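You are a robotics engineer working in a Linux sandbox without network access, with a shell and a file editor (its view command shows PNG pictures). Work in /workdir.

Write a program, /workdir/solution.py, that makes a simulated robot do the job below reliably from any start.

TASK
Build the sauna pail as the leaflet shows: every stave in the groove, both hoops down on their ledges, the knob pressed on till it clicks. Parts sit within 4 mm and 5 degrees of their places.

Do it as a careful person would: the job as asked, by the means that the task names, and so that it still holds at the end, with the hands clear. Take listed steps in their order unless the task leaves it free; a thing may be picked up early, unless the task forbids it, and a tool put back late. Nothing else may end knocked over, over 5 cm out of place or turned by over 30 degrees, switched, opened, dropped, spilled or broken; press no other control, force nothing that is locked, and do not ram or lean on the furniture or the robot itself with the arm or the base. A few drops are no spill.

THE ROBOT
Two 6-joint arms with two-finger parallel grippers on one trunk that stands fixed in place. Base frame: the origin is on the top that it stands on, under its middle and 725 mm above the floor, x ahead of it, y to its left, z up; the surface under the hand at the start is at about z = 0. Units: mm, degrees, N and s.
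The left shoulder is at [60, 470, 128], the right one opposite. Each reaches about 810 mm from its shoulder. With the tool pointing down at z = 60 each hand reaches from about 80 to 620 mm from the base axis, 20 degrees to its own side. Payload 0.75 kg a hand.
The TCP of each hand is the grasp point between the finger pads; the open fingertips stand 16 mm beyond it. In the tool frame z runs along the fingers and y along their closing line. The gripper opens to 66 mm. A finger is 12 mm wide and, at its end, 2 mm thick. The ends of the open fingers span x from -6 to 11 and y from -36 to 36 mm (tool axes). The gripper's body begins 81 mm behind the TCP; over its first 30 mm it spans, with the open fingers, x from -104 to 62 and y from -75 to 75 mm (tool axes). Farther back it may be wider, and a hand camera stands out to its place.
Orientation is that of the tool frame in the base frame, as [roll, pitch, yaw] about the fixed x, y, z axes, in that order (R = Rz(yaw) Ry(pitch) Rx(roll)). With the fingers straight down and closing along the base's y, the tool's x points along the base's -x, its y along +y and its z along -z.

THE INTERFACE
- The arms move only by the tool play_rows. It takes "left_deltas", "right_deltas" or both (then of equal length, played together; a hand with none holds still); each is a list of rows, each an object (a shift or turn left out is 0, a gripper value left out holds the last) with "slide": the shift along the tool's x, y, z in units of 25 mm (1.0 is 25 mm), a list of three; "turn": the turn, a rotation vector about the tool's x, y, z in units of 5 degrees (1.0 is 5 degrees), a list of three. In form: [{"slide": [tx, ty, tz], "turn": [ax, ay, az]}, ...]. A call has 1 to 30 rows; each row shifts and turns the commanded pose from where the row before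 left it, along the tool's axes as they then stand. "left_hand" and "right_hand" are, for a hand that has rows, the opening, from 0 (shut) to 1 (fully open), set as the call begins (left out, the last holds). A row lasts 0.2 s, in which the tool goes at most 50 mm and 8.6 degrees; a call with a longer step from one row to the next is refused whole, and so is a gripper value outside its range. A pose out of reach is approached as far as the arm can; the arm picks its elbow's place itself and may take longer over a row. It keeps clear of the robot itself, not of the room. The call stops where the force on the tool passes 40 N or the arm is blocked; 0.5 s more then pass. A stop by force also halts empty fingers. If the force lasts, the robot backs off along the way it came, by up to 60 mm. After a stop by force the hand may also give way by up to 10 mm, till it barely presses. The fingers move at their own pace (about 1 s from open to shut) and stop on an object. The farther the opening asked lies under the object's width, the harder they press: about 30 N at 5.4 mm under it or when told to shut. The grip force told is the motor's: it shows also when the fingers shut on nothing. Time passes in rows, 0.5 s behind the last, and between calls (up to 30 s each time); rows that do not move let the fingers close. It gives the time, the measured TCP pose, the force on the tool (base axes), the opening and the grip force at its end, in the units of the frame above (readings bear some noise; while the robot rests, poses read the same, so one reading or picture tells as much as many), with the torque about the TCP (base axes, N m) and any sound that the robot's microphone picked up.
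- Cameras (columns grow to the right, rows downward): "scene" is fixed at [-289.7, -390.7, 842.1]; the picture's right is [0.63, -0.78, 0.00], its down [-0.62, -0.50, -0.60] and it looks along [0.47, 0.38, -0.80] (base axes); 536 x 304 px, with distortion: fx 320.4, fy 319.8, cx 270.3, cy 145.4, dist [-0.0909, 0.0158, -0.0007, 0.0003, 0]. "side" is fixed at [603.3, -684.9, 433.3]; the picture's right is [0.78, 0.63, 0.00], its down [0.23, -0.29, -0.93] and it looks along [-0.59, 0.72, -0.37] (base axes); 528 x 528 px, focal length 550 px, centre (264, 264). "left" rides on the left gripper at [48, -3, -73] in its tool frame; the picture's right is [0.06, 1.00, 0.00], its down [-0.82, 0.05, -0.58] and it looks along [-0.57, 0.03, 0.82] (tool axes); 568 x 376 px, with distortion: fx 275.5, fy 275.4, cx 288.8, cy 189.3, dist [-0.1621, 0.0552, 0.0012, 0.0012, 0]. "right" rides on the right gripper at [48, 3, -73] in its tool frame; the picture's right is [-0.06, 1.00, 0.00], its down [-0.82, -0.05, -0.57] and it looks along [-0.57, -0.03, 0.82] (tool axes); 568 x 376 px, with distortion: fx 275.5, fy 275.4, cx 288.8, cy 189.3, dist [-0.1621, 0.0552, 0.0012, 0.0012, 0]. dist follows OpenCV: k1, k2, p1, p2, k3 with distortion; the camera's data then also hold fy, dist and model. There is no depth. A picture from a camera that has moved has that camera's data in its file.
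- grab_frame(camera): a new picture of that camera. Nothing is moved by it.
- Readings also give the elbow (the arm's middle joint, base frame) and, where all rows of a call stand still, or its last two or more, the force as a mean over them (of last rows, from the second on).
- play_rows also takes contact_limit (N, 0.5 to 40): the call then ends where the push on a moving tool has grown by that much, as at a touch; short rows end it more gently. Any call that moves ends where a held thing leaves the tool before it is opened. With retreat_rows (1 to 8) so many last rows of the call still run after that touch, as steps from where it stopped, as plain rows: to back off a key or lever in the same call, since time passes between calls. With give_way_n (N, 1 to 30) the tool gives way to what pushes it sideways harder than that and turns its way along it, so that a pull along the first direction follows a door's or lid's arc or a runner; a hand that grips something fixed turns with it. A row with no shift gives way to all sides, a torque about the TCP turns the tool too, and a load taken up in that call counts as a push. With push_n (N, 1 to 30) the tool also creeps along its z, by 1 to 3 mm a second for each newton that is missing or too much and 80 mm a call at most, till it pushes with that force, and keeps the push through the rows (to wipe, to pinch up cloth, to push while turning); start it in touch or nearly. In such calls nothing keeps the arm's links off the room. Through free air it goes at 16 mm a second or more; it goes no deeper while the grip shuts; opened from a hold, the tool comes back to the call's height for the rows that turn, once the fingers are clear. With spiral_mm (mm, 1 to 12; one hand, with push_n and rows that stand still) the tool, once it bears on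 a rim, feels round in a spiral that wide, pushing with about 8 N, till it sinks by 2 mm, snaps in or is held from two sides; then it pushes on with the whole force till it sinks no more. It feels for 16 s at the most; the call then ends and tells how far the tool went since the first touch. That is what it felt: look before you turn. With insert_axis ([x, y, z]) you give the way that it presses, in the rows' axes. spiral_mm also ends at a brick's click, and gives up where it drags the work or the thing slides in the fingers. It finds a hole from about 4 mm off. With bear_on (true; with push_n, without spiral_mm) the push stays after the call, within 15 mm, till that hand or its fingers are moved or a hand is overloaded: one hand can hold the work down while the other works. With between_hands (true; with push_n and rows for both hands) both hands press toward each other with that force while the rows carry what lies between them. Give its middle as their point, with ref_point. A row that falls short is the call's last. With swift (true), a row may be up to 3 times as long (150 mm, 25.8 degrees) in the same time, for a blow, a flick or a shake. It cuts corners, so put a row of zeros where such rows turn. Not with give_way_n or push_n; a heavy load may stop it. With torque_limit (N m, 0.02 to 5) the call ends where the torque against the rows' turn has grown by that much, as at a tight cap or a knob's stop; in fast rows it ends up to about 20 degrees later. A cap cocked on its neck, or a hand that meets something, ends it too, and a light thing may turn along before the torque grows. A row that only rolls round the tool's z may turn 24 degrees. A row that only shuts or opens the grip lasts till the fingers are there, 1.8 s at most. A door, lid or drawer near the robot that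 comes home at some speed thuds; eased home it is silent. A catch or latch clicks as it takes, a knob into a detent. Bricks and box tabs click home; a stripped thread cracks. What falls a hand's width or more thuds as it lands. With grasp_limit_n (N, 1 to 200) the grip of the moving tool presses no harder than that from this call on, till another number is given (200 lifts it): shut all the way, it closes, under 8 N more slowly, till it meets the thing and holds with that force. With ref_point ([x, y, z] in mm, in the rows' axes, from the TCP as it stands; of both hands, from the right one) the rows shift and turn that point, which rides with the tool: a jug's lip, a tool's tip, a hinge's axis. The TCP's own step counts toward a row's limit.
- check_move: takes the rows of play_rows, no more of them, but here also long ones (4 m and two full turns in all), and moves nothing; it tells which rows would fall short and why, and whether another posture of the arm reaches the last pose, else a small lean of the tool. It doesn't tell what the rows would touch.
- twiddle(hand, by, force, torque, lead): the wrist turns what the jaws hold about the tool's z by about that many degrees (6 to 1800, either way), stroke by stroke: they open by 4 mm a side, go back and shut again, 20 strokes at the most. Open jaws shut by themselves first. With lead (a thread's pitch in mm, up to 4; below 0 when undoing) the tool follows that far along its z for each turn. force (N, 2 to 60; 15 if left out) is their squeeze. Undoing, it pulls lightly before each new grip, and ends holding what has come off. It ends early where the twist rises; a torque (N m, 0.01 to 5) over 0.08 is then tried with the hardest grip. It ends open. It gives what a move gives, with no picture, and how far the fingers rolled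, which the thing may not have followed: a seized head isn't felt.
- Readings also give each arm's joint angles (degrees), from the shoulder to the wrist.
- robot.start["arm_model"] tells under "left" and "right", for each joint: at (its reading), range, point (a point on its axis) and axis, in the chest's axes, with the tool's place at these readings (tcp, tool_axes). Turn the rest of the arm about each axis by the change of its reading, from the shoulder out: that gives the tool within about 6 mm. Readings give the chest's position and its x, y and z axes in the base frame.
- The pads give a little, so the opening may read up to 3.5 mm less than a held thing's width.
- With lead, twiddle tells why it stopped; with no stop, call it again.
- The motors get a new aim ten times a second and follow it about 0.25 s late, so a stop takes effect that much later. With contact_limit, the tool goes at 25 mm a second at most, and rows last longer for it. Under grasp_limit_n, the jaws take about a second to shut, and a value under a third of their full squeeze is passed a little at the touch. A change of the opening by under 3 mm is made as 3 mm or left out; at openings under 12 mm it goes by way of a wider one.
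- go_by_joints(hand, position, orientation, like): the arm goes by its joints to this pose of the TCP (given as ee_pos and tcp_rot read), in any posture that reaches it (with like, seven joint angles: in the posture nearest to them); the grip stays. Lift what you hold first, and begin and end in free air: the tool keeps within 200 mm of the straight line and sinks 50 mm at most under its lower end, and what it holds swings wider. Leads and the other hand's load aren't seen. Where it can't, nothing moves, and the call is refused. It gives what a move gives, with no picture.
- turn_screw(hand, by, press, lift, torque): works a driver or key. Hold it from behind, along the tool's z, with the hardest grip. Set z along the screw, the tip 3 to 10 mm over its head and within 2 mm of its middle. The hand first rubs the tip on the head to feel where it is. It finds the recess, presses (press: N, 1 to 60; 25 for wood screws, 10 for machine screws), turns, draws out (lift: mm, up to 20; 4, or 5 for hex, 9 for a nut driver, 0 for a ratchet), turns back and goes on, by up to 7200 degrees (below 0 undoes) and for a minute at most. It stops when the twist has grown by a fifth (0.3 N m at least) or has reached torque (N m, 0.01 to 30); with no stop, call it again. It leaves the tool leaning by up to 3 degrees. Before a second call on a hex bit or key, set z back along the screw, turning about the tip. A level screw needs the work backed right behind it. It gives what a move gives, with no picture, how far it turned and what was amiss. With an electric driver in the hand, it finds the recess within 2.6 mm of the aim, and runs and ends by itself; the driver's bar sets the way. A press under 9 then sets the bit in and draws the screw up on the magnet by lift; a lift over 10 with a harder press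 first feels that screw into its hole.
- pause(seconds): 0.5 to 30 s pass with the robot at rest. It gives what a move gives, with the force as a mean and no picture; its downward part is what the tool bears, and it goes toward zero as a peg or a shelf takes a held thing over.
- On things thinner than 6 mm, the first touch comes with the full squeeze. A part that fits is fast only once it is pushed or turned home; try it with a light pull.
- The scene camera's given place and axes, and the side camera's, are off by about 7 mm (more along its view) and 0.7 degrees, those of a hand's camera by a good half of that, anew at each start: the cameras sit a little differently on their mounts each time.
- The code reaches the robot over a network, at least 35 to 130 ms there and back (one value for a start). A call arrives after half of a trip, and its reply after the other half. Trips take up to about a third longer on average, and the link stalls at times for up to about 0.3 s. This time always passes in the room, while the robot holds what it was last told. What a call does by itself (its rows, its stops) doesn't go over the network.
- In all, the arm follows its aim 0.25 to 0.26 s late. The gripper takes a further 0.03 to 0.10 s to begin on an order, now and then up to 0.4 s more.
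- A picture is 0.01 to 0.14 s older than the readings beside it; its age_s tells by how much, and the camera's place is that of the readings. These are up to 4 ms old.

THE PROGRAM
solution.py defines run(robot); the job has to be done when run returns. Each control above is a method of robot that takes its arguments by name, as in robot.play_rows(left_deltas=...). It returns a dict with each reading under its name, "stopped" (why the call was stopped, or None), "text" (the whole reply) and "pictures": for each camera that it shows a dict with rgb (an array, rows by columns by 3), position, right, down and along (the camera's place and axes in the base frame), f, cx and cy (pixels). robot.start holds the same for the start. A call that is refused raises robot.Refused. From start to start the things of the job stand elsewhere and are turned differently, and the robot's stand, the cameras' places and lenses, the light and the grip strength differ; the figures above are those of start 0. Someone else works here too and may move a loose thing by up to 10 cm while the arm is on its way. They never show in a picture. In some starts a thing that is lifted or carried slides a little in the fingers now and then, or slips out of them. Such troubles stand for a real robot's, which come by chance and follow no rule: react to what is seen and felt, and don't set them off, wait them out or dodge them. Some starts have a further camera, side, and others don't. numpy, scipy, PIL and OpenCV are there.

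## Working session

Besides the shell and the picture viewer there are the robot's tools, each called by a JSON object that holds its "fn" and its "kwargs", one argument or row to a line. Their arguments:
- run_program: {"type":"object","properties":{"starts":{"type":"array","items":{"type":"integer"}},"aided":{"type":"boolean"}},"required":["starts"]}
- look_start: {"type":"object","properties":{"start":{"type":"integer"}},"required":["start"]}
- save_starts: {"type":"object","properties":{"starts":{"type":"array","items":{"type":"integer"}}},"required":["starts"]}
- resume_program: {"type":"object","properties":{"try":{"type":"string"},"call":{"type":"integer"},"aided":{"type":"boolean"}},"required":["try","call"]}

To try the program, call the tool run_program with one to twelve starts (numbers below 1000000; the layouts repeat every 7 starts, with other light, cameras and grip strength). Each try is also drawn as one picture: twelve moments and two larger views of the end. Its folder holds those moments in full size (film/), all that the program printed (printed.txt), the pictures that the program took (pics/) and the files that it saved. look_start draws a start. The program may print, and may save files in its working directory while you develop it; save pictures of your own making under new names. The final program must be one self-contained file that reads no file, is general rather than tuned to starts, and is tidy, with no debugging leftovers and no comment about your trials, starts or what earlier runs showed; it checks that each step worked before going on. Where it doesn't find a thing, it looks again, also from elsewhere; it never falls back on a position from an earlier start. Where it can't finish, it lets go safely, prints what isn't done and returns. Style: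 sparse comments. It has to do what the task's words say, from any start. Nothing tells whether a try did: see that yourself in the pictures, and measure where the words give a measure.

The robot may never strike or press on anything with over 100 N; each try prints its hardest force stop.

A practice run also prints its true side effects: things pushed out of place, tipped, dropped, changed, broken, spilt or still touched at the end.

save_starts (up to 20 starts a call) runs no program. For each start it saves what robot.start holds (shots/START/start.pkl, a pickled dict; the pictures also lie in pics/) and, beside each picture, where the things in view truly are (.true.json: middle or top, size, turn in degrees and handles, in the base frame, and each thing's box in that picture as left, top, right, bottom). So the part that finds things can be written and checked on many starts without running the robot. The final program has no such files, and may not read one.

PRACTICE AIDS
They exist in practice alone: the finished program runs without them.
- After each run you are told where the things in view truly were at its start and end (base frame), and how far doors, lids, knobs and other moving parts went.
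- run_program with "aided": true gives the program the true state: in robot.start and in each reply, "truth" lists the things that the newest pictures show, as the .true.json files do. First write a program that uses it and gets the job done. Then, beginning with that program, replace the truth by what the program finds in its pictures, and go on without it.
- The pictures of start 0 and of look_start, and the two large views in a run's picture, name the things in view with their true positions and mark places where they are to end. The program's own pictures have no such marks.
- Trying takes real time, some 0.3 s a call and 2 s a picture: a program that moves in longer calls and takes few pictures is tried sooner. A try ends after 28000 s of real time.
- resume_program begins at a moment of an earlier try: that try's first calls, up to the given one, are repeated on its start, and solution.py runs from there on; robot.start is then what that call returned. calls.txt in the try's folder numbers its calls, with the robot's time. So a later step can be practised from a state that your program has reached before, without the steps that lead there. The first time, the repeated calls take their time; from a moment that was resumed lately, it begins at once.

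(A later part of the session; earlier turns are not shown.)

```bash
cd /workdir; sed -n '/^# -* cameras\|^def picture_pose/,/^# -* the job/p' solution.py | head -560
```

```text
def picture_pose(picture):
    axes = np.array([picture['right'], picture['down'], picture['along']], float).T
    return Pose(picture['position'], Rotation.from_matrix(axes).as_matrix())


def sample(image, uv):
    flat = np.asarray(uv, np.float32).reshape(-1, 2)
    grid = np.resize(flat, (len(flat) // 1024 + 1, 1024, 2)) if len(flat) else np.zeros((1, 1, 2), np.float32)
    values = cv2.remap(image, grid, None, cv2.INTER_LINEAR, borderMode=cv2.BORDER_REPLICATE)
    return values.reshape(-1, *image.shape[2:])[:len(flat)].reshape(*uv.shape[:-1], *image.shape[2:])


class View:
    def __init__(self, picture):
        self.rgb = np.asarray(picture['rgb'], np.float32)
        self.pose = picture_pose(picture)
        self.focal = vec(picture['f'], picture.get('fy', picture['f']))
        self.middle = vec(picture['cx'], picture['cy'])
        self.dist = vec(*picture.get('dist', [0] * 5))
        self.size = vec(self.rgb.shape[1], self.rgb.shape[0])
        self.smooth = cv2.GaussianBlur(self.rgb, (0, 0), .7)
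        self.fingers = []

    def project(self, points, pose=None):
        pose = pose or self.pose
        c = (np.asarray(points) - pose.p) @ pose.R
        z = np.maximum(c[..., 2], 1.)
        x, y = c[..., 0] / z, c[..., 1] / z
        r = np.minimum(x * x + y * y, 3.)
        k1, k2, p1, p2, k3 = self.dist
        d = 1 + r * (k1 + r * (k2 + r * k3))
        return self.middle + self.focal * np.stack([x * d + 2 * p1 * x * y + p2 * (r + 2 * x * x),
                                                    y * d + p1 * (r + 2 * y * y) + 2 * p2 * x * y], -1)

    def inside(self, uv, margin=3):
        return np.all((uv > margin) & (uv < self.size - 1 - margin), axis=-1)

    def hidden(self, points, others=()):
        mask = ~self.inside(self.project(points))
        for shape, pose in [*self.fingers, *others]:
            back = pose.inv()
            mask[~mask] = shape.hides(back(points[~mask]), back(self.pose.p), shape.margin)
        return mask


class Shape:
    """Points on a thing's edges with the two faces that meet there, and the convex blocks that it is made of.

    A thing with a tint is known by its silhouette, being that way off the colour around it.
    The tops of a pale thing are brighter than what lies around them.
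    """

    def __init__(self, *hulls, name='', pitch=4., tint=None, pale=False, margin=.8):
        self.name, self.margin, self.tint, self.pale = name, margin, tint, pale
        self.rows = np.zeros((0, 4, 3))
        hulls = [ConvexHull(corners) for corners in hulls]
        self.blocks = [np.unique(hull.equations.round(4), axis=0) for hull in hulls]
        for hull in hulls:
            for i, facet in enumerate(hull.simplices):
                for k, j in enumerate(hull.neighbors[i]):
                    faces = hull.equations[[i, j], :3]
                    if i < j and faces[0] @ faces[1] < .9999:
                        self.add_line(*hull.points[np.delete(facet, k)], *faces, pitch)
        for block in self.blocks:
            point, _, first, second = self.rows.transpose(1, 0, 2)
            covered = [((point + .3 * (a - 1.5 * b)) @ block[:, :3].T + block[:, 3]).max(1) < 0
                       for a, b in ((first, second), (second, first))]
            self.rows = self.rows[~(covered[0] | covered[1]) | ((first * second).sum(1) > .6)]

    @staticmethod
    def joined(parts, pale=False):
        whole = Shape(tint=parts[0][0].tint, pale=pale)
        for shape, pose in parts:
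            rows = shape.rows @ pose.R.T
            rows[:, 0] += pose.p
            whole.rows = np.concatenate([whole.rows, rows])
            for block in shape.blocks:
                normals = block[:, :3] @ pose.R.T
                whole.blocks.append(np.c_[normals, block[:, 3] - normals @ pose.p])
        return whole

    def only(self, keep):
        part = copy.copy(self)
        part.rows = self.rows[keep(self.rows[:, 0])]
        return part

    def tinted(self, tint):
        twin = copy.copy(self)
        twin.tint = tint
        return twin

    def add_line(self, a, b, first, second, pitch):
        n = max(1, round(norm(b - a) / pitch))
        rows = [[a + (b - a) * (i + .5) / n, (b - a) / n, first, second] for i in range(n)]
        self.rows = np.concatenate([self.rows, rows])

    def add_circle(self, radius, z, outward, upward, pitch=2.5):
        for a in np.linspace(0, 360, round(2 * np.pi * radius / pitch), endpoint=False):
            row = [radius * heading(a) + z * UP, pitch * heading(a + 90), upward * UP, outward * heading(a)]
            self.rows = np.concatenate([self.rows, [row]])
        return self

    def hides(self, points, eye, margin):
        mask = np.zeros(len(points), bool)
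        for block in self.blocks:
            near, far = points @ block[:, :3].T + block[:, 3] - margin, block[:, :3] @ eye + block[:, 3] - margin
            t = near / (near - far + 1e-9)
            enter, leave = np.where(near > 0, t, 0).max(1), np.where(far > 0, t, 1).min(1)
            mask |= (enter < leave) & ~((near > 0) & (far > 0)).any(1)
        return mask


class Outline:
    """The edges of a shape that a view should show, as points some 3 pixels apart."""

    def __init__(self, view, shape, pose, others=(), above=-np.inf):
        self.view = view
        point, tangent, first, second = shape.rows.transpose(1, 0, 2)
        eye = pose.inv()(view.pose.p)
        a, b = (unit(eye - point) * first).sum(1), (unit(eye - point) * second).sum(1)
        sharp = ((first * second).sum(1) < .6) & (shape.tint is None)
        keep = ((a * b < 0) | (sharp & (np.minimum(a, b) > .12))) & (pose(point)[:, 2] > above)
        uv = view.project(pose(point))
        along = 10 * (view.project(pose(point + .1 * tangent)) - uv)
        keep &= np.diff(np.cumsum(np.linalg.norm(along, axis=1) * keep) // 3, prepend=0) > 0
        keep[keep] = ~shape.hides(point[keep], eye, -.05)
        keep[keep] = ~view.hidden(pose(point[keep]), others)
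        self.points, uv, along = point[keep], uv[keep], unit(along[keep])
        self.across = along[:, ::-1] * (-1, 1)
        top = (np.maximum(first[:, 2], second[:, 2]) > .99)[keep] & shape.pale
        out = (first + second)[keep] - np.outer(top, UP)
        self.across *= np.sign(((view.project(pose(self.points + .2 * out)) - uv) * self.across).sum(1))[:, None]
        self.signed, self.tint = (top, BRIGHT) if shape.tint is None else (np.ones_like(top), shape.tint)

    def contrast(self, uv, half=1.):
        shape = (-1,) + (1,) * (uv.ndim - 2)
        across = self.across.reshape(*shape, 2)
        step = sample(self.view.smooth, uv - half * across) - sample(self.view.smooth, uv + half * across)
        return np.where(self.signed.reshape(shape), step @ self.tint, np.linalg.norm(step, axis=-1) / 3 ** .5)

    def match(self, pose, reach):
        uv = self.view.project(pose(self.points))
        steps = np.arange(-reach - .5, reach + .6, .5)
        at, along = uv[:, None] + self.across[:, None] * steps[:, None], self.across[:, None, ::-1] * (-1, 1)
        c = sum(self.contrast(at + k * along) for k in (-1, 0, 1)) / 3
        low, mid, high = c[:, :-2], c[:, 1:-1], c[:, 2:]
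        merit = np.sqrt(np.maximum(mid, 0)) * ((mid >= low) & (mid > high)) * np.exp(-(steps[1:-1] / reach) ** 2)
        best = np.arange(len(uv)), merit.argmax(1)
        bend = np.minimum(low[best] - 2 * mid[best] + high[best], -1e-6)
        shift = steps[1:-1][best[1]] + np.clip(.25 * (low[best] - high[best]) / bend, -.5, .5)
        self.found = uv + self.across * shift[:, None]
        self.weight = np.clip((mid[best] - 4) / 20, 0, 1) * (merit[best] > 0)

    def misses(self, pose):
        return ((self.view.project(pose(self.points)) - self.found) * self.across).sum(1)


def solve(residuals, x, sigma, weight=1., scale=np.inf, rounds=4):
    """Robust least squares in which each unknown is also drawn to 0 by its sigma."""
    x, prior = np.array(x, float), np.diag(1 / np.asarray(sigma, float) ** 2)
    for _ in range(rounds):
        r = residuals(x)
        J = np.array([residuals(x + d) - r for d in np.eye(len(x)) * .01]) / .01
        weighted = J * weight / (1 + (r / scale) ** 2)
        x -= np.linalg.solve(weighted @ J.T + prior, weighted @ r + prior @ x)
    return x


class Fit:
    """A thing's pose fitted to its edges in a view. sigma: how well the guess is known, in its own axes."""

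    def __init__(self, view, shapes, guess, sigma, others=(), above=-np.inf, reaches=(5, 3, 2, 1.5)):
        x = np.zeros(6)
        for reach in reaches:
            outlines = [Outline(view, shape, guess.nudged(x), others, above) for shape in shapes]
            for outline in outlines:
                outline.match(guess.nudged(x), reach)
            weight = np.concatenate([outline.weight for outline in outlines])

            def misses(x):
                return np.concatenate([outline.misses(guess.nudged(x)) for outline in outlines])
            x = solve(misses, x, sigma, 2 * weight, reach / 3, rounds=3)
        self.pose = guess.nudged(x)
        good = (abs(misses(x)) < .8) & (weight > .15)
        upright = np.concatenate([abs(outline.across[:, 0]) > .7 for outline in outlines])
        self.count, self.share = int(good.sum()), good.sum() / max(len(good), 1)
        worth = 1 / (15 + np.where(upright, upright.sum(), (~upright).sum()))  # edges that run the rarer way count more
        self.merit = worth @ good / (worth.sum() + .05)


def slid(view, shape, pose, span, others=(), above=-np.inf, turns=(0,)):
    """The pose, shifted over the table and turned, at which the shape's edges have the most contrast."""
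    outline = Outline(view, shape, pose, others, above)
    if not len(outline.points):
        return pose
    grain = norm(pose(outline.points.mean(0)) - view.pose.p) / view.focal[0]
    ticks = np.arange(-span, span + .01, max(2 * grain, span / 16))
    shifts = np.stack([*np.meshgrid(ticks, ticks), np.zeros((len(ticks),) * 2)], -1).reshape(-1, 3)
    best = []
    for turn in turns:
        turned = Pose(pose.p, rot_z(turn) @ pose.R)
        uv = view.project(turned(outline.points)[:, None] + shifts)
        score = (np.sqrt(np.clip(outline.contrast(uv, max(1.5, np.diff(ticks)[0] / grain * .7)), 0, 90))
                 * view.inside(uv)).mean(0)
        best.append((score.max(), turned.shifted(shifts[score.argmax()])))
    return max(best, key=lambda b: b[0])[1]


def combined(x=(0,), y=(0,), z=(0,), roll=(0,), pitch=(0,)):
    return np.array(list(itertools.product(x, y, z, roll, pitch, [0])), float)


def likeliest(outline, pose, moves, cost, count):
    """Moves, each unlike the others, after which the edges that they shift have the most contrast."""
    if not len(outline.points):
        return
    turns = Rotation.from_rotvec(moves[:, 3:], degrees=True).as_matrix()
    uv = outline.view.project(pose((turns @ outline.points.T).transpose(2, 0, 1) + moves[:, :3]))
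    weight = np.clip((uv * outline.across[:, None]).sum(-1).std(1), .01, 10) ** 2
    score = weight @ (np.sqrt(np.clip(outline.contrast(uv, 2.), 0, 40)) * outline.view.inside(uv))
    score = score / (score.max() + 1e-9) - cost
    for _ in range(count):
        if score.max() > 0:
            best = score.argmax()
            score[(abs(moves - moves[best]) < 2.5).all(1)] = 0
            yield best


def refit(view, shape, pose, pivot, moves, sigma, others=(), above=-np.inf):
    """The best fit near the pose or near the likeliest of some moves about a pivot; far moves have to fit better."""
    centred, guess = Shape.joined([(shape, Pose(-pivot))]), pose @ Pose(pivot)
    cost = .003 * abs(moves / sigma).sum(1)
    fits = [(0, Fit(view, [centred], guess, sigma, others, above, (6, 4, 2.5, 1.5)))]
    for i in likeliest(Outline(view, centred, guess, others, above), guess, moves, cost, 8):
        fits.append((.01 + cost[i], Fit(view, [centred], guess.nudged(moves[i]), sigma, others, above, (4, 2.5, 1.5))))
    fit = max(fits, key=lambda f: f[1].merit - f[0])[1]
    fit.pose = fit.pose @ Pose(-pivot)
    return fit


# ---------------------------------------------------------------- the parts and the fingers

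RIM_Z, FLOOR_Z, DISC_APOTHEM, RING_OUTER = 32., 6., 74.7, 95.
STAVE_INNER, STAVE_HEIGHT, STAVE_HALF_ANGLE = 75., 128., 14.8
STAVE_STEPS = ((0, 58, 90.75), (58, 98, 87.9), (98, STAVE_HEIGHT, 85.))  # from, to, outer radius
NECK_Z, PEG_Z, PEG_X = 185., 197., 4.35
RACK_Z, SLAT_HEIGHT = 12., 13.
HOOP_HEIGHT, HOOP_WALL = 18., 2.4
SLOT_RADIUS, TOP_Z = 75.1, FLOOR_Z + STAVE_HEIGHT
KNOB_HEIGHT = 28.
COPPER, BLACK, NOT_GREEN = vec(.4, -.3, -.4), vec(-.1, -.7, 0), vec(.7, -1.6, .7)


def prism(outline, low, high):
    return [(x, y, z) for x, y in outline for z in (low, high)]


def box(x, y, z):
    return [(a, b, c) for a in x for b in y for c in z]


def stave_blocks():
    """In the stave's own frame: the foot's inner edge runs along y through the origin, and x points outward."""
    half = STAVE_INNER * np.tan(np.radians(STAVE_HALF_ANGLE))
    angles = np.linspace(-STAVE_HALF_ANGLE, STAVE_HALF_ANGLE, 7)
    return [prism([(0, half), (0, -half)] + [(r * heading(a))[:2] - (STAVE_INNER, 0) for a in angles], low, high)
            for low, high, r in STAVE_STEPS]


def handle_blocks():
    thick = (0, 2 * PEG_X)
    return [box(thick, (-17.5, 17.5), [STAVE_HEIGHT]) + box(thick, (-11, 11), [150]),
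            box(thick, (-11, 11), (150, NECK_Z)),
            prism([(4 * heading(a))[:2] + (PEG_X, 0) for a in range(0, 360, 30)], NECK_Z, PEG_Z)]


def finger_corners(side, gap=0.):
    corners = np.array([(-1.7, 0, 16), (7.9, 0, 16), (-1.7, 3.2, 16), (7.9, 3.2, 16),
                        (-23.5, 5.9, -45), (17.2, 5.5, -38), (-23.5, 25, -45), (19.2, 25, -38)])
    return (corners + (0, gap / 2, 0)) * (1, side, 1)


def slot(k):
    """A stave's place in the pail's frame, whose origin is the middle of the disc's top."""
    return Pose(R=rot_z(30 * k)) @ Pose((SLOT_RADIUS, 0, FLOOR_Z - RIM_Z))


class Hoop(Shape):
    """In its own frame, whose origin is the middle of its lower edge."""

    def __init__(self, name, radius, ledge, tint):
        super().__init__(name=name, tint=tint, margin=2.)
        self.radius, self.ledge = radius, ledge
        self.pinch = vec(radius - HOOP_WALL / 2, 0, 0)
        piece = Shape(box((radius - 1.8, radius - 1.4), (-12, 12), (1.5, HOOP_HEIGHT - 1.5)))
        self.blocks = Shape.joined([(piece, Pose(R=rot_z(a))) for a in range(0, 360, 15)]).blocks
        self.add_circle(radius, 17.5, 1, 1).add_circle(radius, .8, 1, -1)
        self.add_circle(radius - HOOP_WALL, HOOP_HEIGHT, -1, 1)


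COPPER_HOOP, BLACK_HOOP = Hoop('copper hoop', 91.5, 58., COPPER), Hoop('black hoop', 88.5, 98., BLACK)
STAVE = Shape(*stave_blocks(), name='stave', pitch=.8)
HANDLE = Shape(*stave_blocks(), *handle_blocks(), name='handle stave', pitch=.8)
NECK = HANDLE.only(lambda p: p[:, 2] > STAVE_HEIGHT + 1)
STAVE_TOP = STAVE.only(lambda p: (p[:, 2] > STAVE_HEIGHT - .1) & (abs(p[:, 1]) < 18))
WALL = Shape.joined([(NECK, slot(0))] + [(STAVE_TOP, slot(k)) for k in range(1, 12)], pale=True)
WALL.margin = -.5
KNOB = Shape([r * heading(a) + z * UP for r, z in ((10.8, 0), (15.2, 6), (15.6, 21), (12, KNOB_HEIGHT))
              for a in range(0, 360, 12)], name='knob', pitch=1.2)
PEG = Shape.joined([(NECK, Pose((-PEG_X, 0, -PEG_Z)))])
DISC = Shape(prism([(DISC_APOTHEM / np.cos(np.radians(15)) * heading(15 + 30 * k))[:2] for k in range(12)],
                   FLOOR_Z - RIM_Z, 0), pale=True).only(lambda p: p[:, 2] > -.1)
BULK = Shape(prism([(104 * heading(a))[:2] for a in range(0, 360, 30)], -RIM_Z, TOP_Z - RIM_Z))
RING = Shape(tint=COPPER).add_circle(RING_OUTER - .8, -.5, 1, 1)
FINGERS = {s: Shape(finger_corners(s), box((-30, 24), (5 * s, 60 * s), (-70, -38)), margin=1.2) for s in (1, -1)}
OPEN_FINGERS = Shape(finger_corners(1, FULL_OPEN), finger_corners(-1, FULL_OPEN),
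                     pitch=2.5, tint=-BRIGHT).only(lambda p: p[:, 2] > -30)
FINGER_BACKS = np.array(box((-2, 8), (-3, 3), [16]) + box((-8, 11), (-10, 10), [-2])
                        + box((-16, 15), (-18, 18), [-22]), float)
HAND_BODY = np.array(box((-24, 20), (-47, 47), [-42]) + box((-28, 28), (-75, -40, 0, 40, 75), (-75, -111))
                     + box([62], (-14, 14), (-75, -111)) + box((-104, -65), (-25, 25), (-81, -130))
                     + box((-35, 35), (-35, 35), (-150, -200)), float)


# ---------------------------------------------------------------- finding things

class Plan:
    """A view redrawn from above, for things at one height."""

    def __init__(self, view, middle, span, z, grain, others=()):
        ticks = np.arange(-span, span + .01, grain)
        self.grain = grain
        self.points = np.stack([*np.meshgrid(middle[0] + ticks, middle[1] + ticks), np.full((len(ticks),) * 2, z)], -1)
        self.rgb = sample(view.smooth, view.project(self.points))
        self.seen = ~view.hidden(self.points.reshape(-1, 3), others).reshape(self.rgb.shape[:2])
        self.seen &= unit(self.points - view.pose.p) @ view.pose.R[:, 2] > .5

    def kernel_points(self, span):
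        ticks = np.arange(-(span // self.grain), span // self.grain + 1) * self.grain
        return np.stack(np.meshgrid(ticks, ticks), -1)

    def mean(self, values, kernel, needed=.5):
        """The mean of the values under the kernel at each place; nan where too little of it is in view."""
        kernel = np.float32(kernel / kernel.sum())
        seen, total = (cv2.filter2D(np.float32(a), -1, kernel, borderType=cv2.BORDER_CONSTANT)
                       for a in (self.seen, values * self.seen))
        return np.where(seen > needed, total / np.maximum(seen, .01), np.nan)

    def match(self, shape, turns, middle, span):
        """Where and how turned the shape's edges in this plane best fit edges that are brighter inside."""
        light = cv2.GaussianBlur(np.log(self.rgb.mean(-1) + 20), (0, 0), 1.3 / self.grain)
        slope = np.stack(np.gradient(light, self.grain)[::-1])
        slope = np.float32(slope / (np.linalg.norm(slope, axis=0) + .03) * self.seen)
        point, _, first, second = shape.rows.transpose(1, 0, 2)
        inward, half = -unit((first + second)[:, :2]), int(np.linalg.norm(point[:, :2], axis=1).max() / self.grain) + 2
        found = []
        for turn in turns:
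            R, kernel = rot_z(turn)[:2, :2], np.zeros((2 * half + 1, 2 * half + 1, 2), np.float32)
            column, row = (point[:, :2] @ R.T / self.grain + half).round().astype(int).T
            np.add.at(kernel, (row, column), inward @ R.T / len(point))
            score = sum(cv2.filter2D(slope[i], -1, kernel[..., i], borderType=cv2.BORDER_CONSTANT) for i in (0, 1))
            found.append((*self.best(score, middle, span), turn))
        place, score, turn = max(found, key=lambda f: f[1])
        return Pose(place, rot_z(turn)), score

    def best(self, score, middle, span):
        near = np.linalg.norm(self.points[..., :2] - middle[:2], axis=-1) < span
        score = np.where(near & ~np.isnan(score), score, -1e3)
        at = np.unravel_index(score.argmax(), score.shape)
        return self.points[at], score[at]


def log_colours(rgb):
    """Brightness, red over green and green over blue, which a change of exposure only shifts or leaves alone."""
    r, g, b = np.moveaxis(np.log(rgb + 8), -1, 0)
    return g, r - g, g - b


def spot_disc(view, middle, span, heights=(0,)):
    """Roughly where the bright disc within the copper ring is, and how well it stands out."""
    found = []
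    for height in heights:
        plan = Plan(view, middle, span + 100, RIM_Z + height, 2.5)
        light, red, _ = log_colours(plan.rgb)
        r = np.linalg.norm(plan.kernel_points(115), axis=-1)
        inner, brim, groove, ring, table = ((low < r) & (r < high)
                                            for low, high in ((-1, 64), (64, 74), (78, 88), (84, 96), (102, 114)))
        score = (np.minimum(plan.mean(light, inner, .4), plan.mean(light, brim, .4)) - plan.mean(light, groove, .4)
                 + plan.mean(red, ring, .4) - plan.mean(red, table, .3))
        found.append(plan.best(score, middle, span))
    return max(found, key=lambda f: f[1])


def fit_disc(view, middle, span, sigma):
    place, score = spot_disc(view, middle, span, sigma[2] * np.linspace(-1.6, 1.6, 5))
    if score > .5:
        guess = slid(view, DISC, Pose(place), 4, turns=range(-15, 15, 5))
        fit = Fit(view, [DISC], guess, sigma, reaches=(9, 7, 5, 3, 2, 1.5))
        if fit.share > .8 and fit.count > 40:
            return fit


def spot_hoop(view, hoop, middle, span, others):
    plan = Plan(view, middle, span + 115, HOOP_HEIGHT / 2, 2., others)
    tone = np.log(plan.rgb + 8) @ hoop.tint
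    r = np.linalg.norm(plan.kernel_points(hoop.radius + 22), axis=-1) - hoop.radius + HOOP_WALL / 2
    wall, inside, outside = (plan.mean(tone, abs(r - at) < 3, .4) for at in (0, -13, 13))
    return plan.best(wall - np.maximum(inside, outside), middle, span)[0]


def fit_hoop(view, hoop, middle, span, others):
    """The hoop's pose: lying flat or, where that fits poorly, with one side up on something."""
    def lowest(tilt):
        return hoop.radius * np.sin(np.radians(tilt))

    def merit(fit):
        return fit.share - (fit is not flat) * (.06 + .008 * abs(fit.pose.p[2] - lowest(slant(fit.pose))))

    place = spot_hoop(view, hoop, middle, span, others) * FLAT
    fit = flat = Fit(view, [hoop], Pose(place), (5, 5, 1, .3, .3, .01), others, reaches=(7, 4, 2.5, 1.5))
    for tilt, towards in itertools.product((8, 18, 30, 45) if flat.share < .8 else (), range(0, 360, 30)):
        guess = slid(view, hoop, Pose(place + lowest(tilt) * UP, rot_of(tilt * heading(towards))), 25 + tilt, others)
        fit = max(fit, Fit(view, [hoop], guess, (5, 5, 3, 4, 4, .01), others, reaches=(6, 4, 2.5, 1.5)), key=merit)
    if fit.share < .55 or fit.count < 60:
        return None
    return level(fit.pose, 0) if fit.pose.p[2] < 6 else at_height(fit.pose, max(fit.pose.p[2], lowest(slant(fit.pose))))


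def spot_knob(view, middle, span, others):
    plan = Plan(view, middle, span + 40, KNOB_HEIGHT / 2, 2., others)
    _, red, yellow = log_colours(plan.rgb)
    tone = red - .5 * yellow
    points = plan.kernel_points(36)
    r, way = np.linalg.norm(points, axis=-1), np.arctan2(points[..., 1], points[..., 0]) // (np.pi / 3)
    around = np.sort(np.nan_to_num([plan.mean(tone, (r > 24) & (r < 34) & (way == i)) for i in range(-3, 3)]), axis=0)
    return plan.best(plan.mean(tone, r < 13, .8) - around[-2], middle, span)


def fit_knob(view, middle, span, others):
    place, score = spot_knob(view, middle, span, others)
    away = unit((place - view.pose.p) * FLAT)
    fit = max((Fit(view, [KNOB], Pose(place * FLAT + far * away), (5, 5, 1.5, .5, .5, .01), reaches=(9, 5, 3, 1.5))
               for far in (0, 8, 16, 24, -8)), key=lambda fit: fit.share)
    if score > .12 and fit.share > .5:
        return fit


def rack_layout(with_handle):
    """The staves of a rack in its own frame, which lies on their feet and is turned as they are."""
    return [(HANDLE if with_handle and (x, y) == (-50, 30) else STAVE, Pose((x - 5, y, 0)))
            for x in (-50, 0, 50) for y in (30, -30)]


def fit_rack(view, parts, middle, span):
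    tops = Shape.joined([part for part in parts if part[0] is STAVE]).only(lambda p: p[:, 2] > STAVE_HEIGHT - .1)
    plan = Plan(view, middle, span + 90, RACK_Z + STAVE_HEIGHT, 1.5)
    pose, score = plan.match(tops, range(-132, -47, 3), middle, span)
    fit = Fit(view, [Shape.joined(parts, pale=True)], pose.shifted(-STAVE_HEIGHT * UP), (4, 4, 3, .7, .7, 3), above=35)
    if score > .35 and fit.share > .6:
        return fit


def fit_mount(arm, views):
    """Where the hand's camera really sits, from the outline of the open fingers."""
    view = copy.copy(views[0])
    view.smooth = np.sort([v.smooth for v in views], axis=0)[-2:].mean(0)
    view.pose, view.fingers = arm.stated_mount, []
    fit = Fit(view, [OPEN_FINGERS], Pose(), (5, 5, 5, .3, .3, .3), reaches=(45, 30, 20, 12, 6, 3, 2))
    return fit.pose.inv() @ arm.stated_mount if fit.share > .6 else None


def calibrate(sightings):
    """The pail's pose, the joint and camera offsets that bring the sightings of it together, and how many agree.

    A sighting is an arm, its joint readings and the disc's pose in its camera's frame.
    """
    arms = list(dict.fromkeys(arm for arm, _, _ in sightings))
    arm, q, disc = sightings[0]
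    first = arm.forward(q + arm.offsets) @ arm.mount @ disc
    known = np.concatenate([[0, 0, 0]] + [np.r_[arm.offsets, np.zeros(6)] for arm in arms])

    def pail(x):
        return standing(first.p[0] + x[0], first.p[1] + x[1], RIM_Z, bearing(first.R[:, 0]) + x[2])

    def misses(x):
        rows, back = [], pail(x).inv()
        for arm, q, disc in sightings:
            own = x[3 + 12 * arms.index(arm):][:12]
            miss = back @ arm.forward(q + own[:6]) @ arm.mount.nudged(own[6:]) @ disc
            rows.append(np.r_[miss.p / .5, miss.R[:2, 2] / np.radians(.3), wrap(bearing(miss.R[:, 0]), 30) / .2])
        return np.ravel(rows)

    sigma = [100] * 3 + ([2, 2, 2, 4, 4, 6] + [.7] * 3 + [.2] * 3) * len(arms)
    x = solve(misses, known, sigma, rounds=3)
    x = solve(misses, x, sigma, scale=3)
    agreeing = int((abs(misses(x)).reshape(-1, 6).max(1) < 6).sum())
    return pail(x), {arm: x[3 + 12 * i:][:12] for i, arm in enumerate(arms)}, agreeing


# ---------------------------------------------------------------- the job
```

```bash
cd /workdir; rm -rf __pycache__; cp solution.py dev/final_049.py
```

```text
(no output)
```

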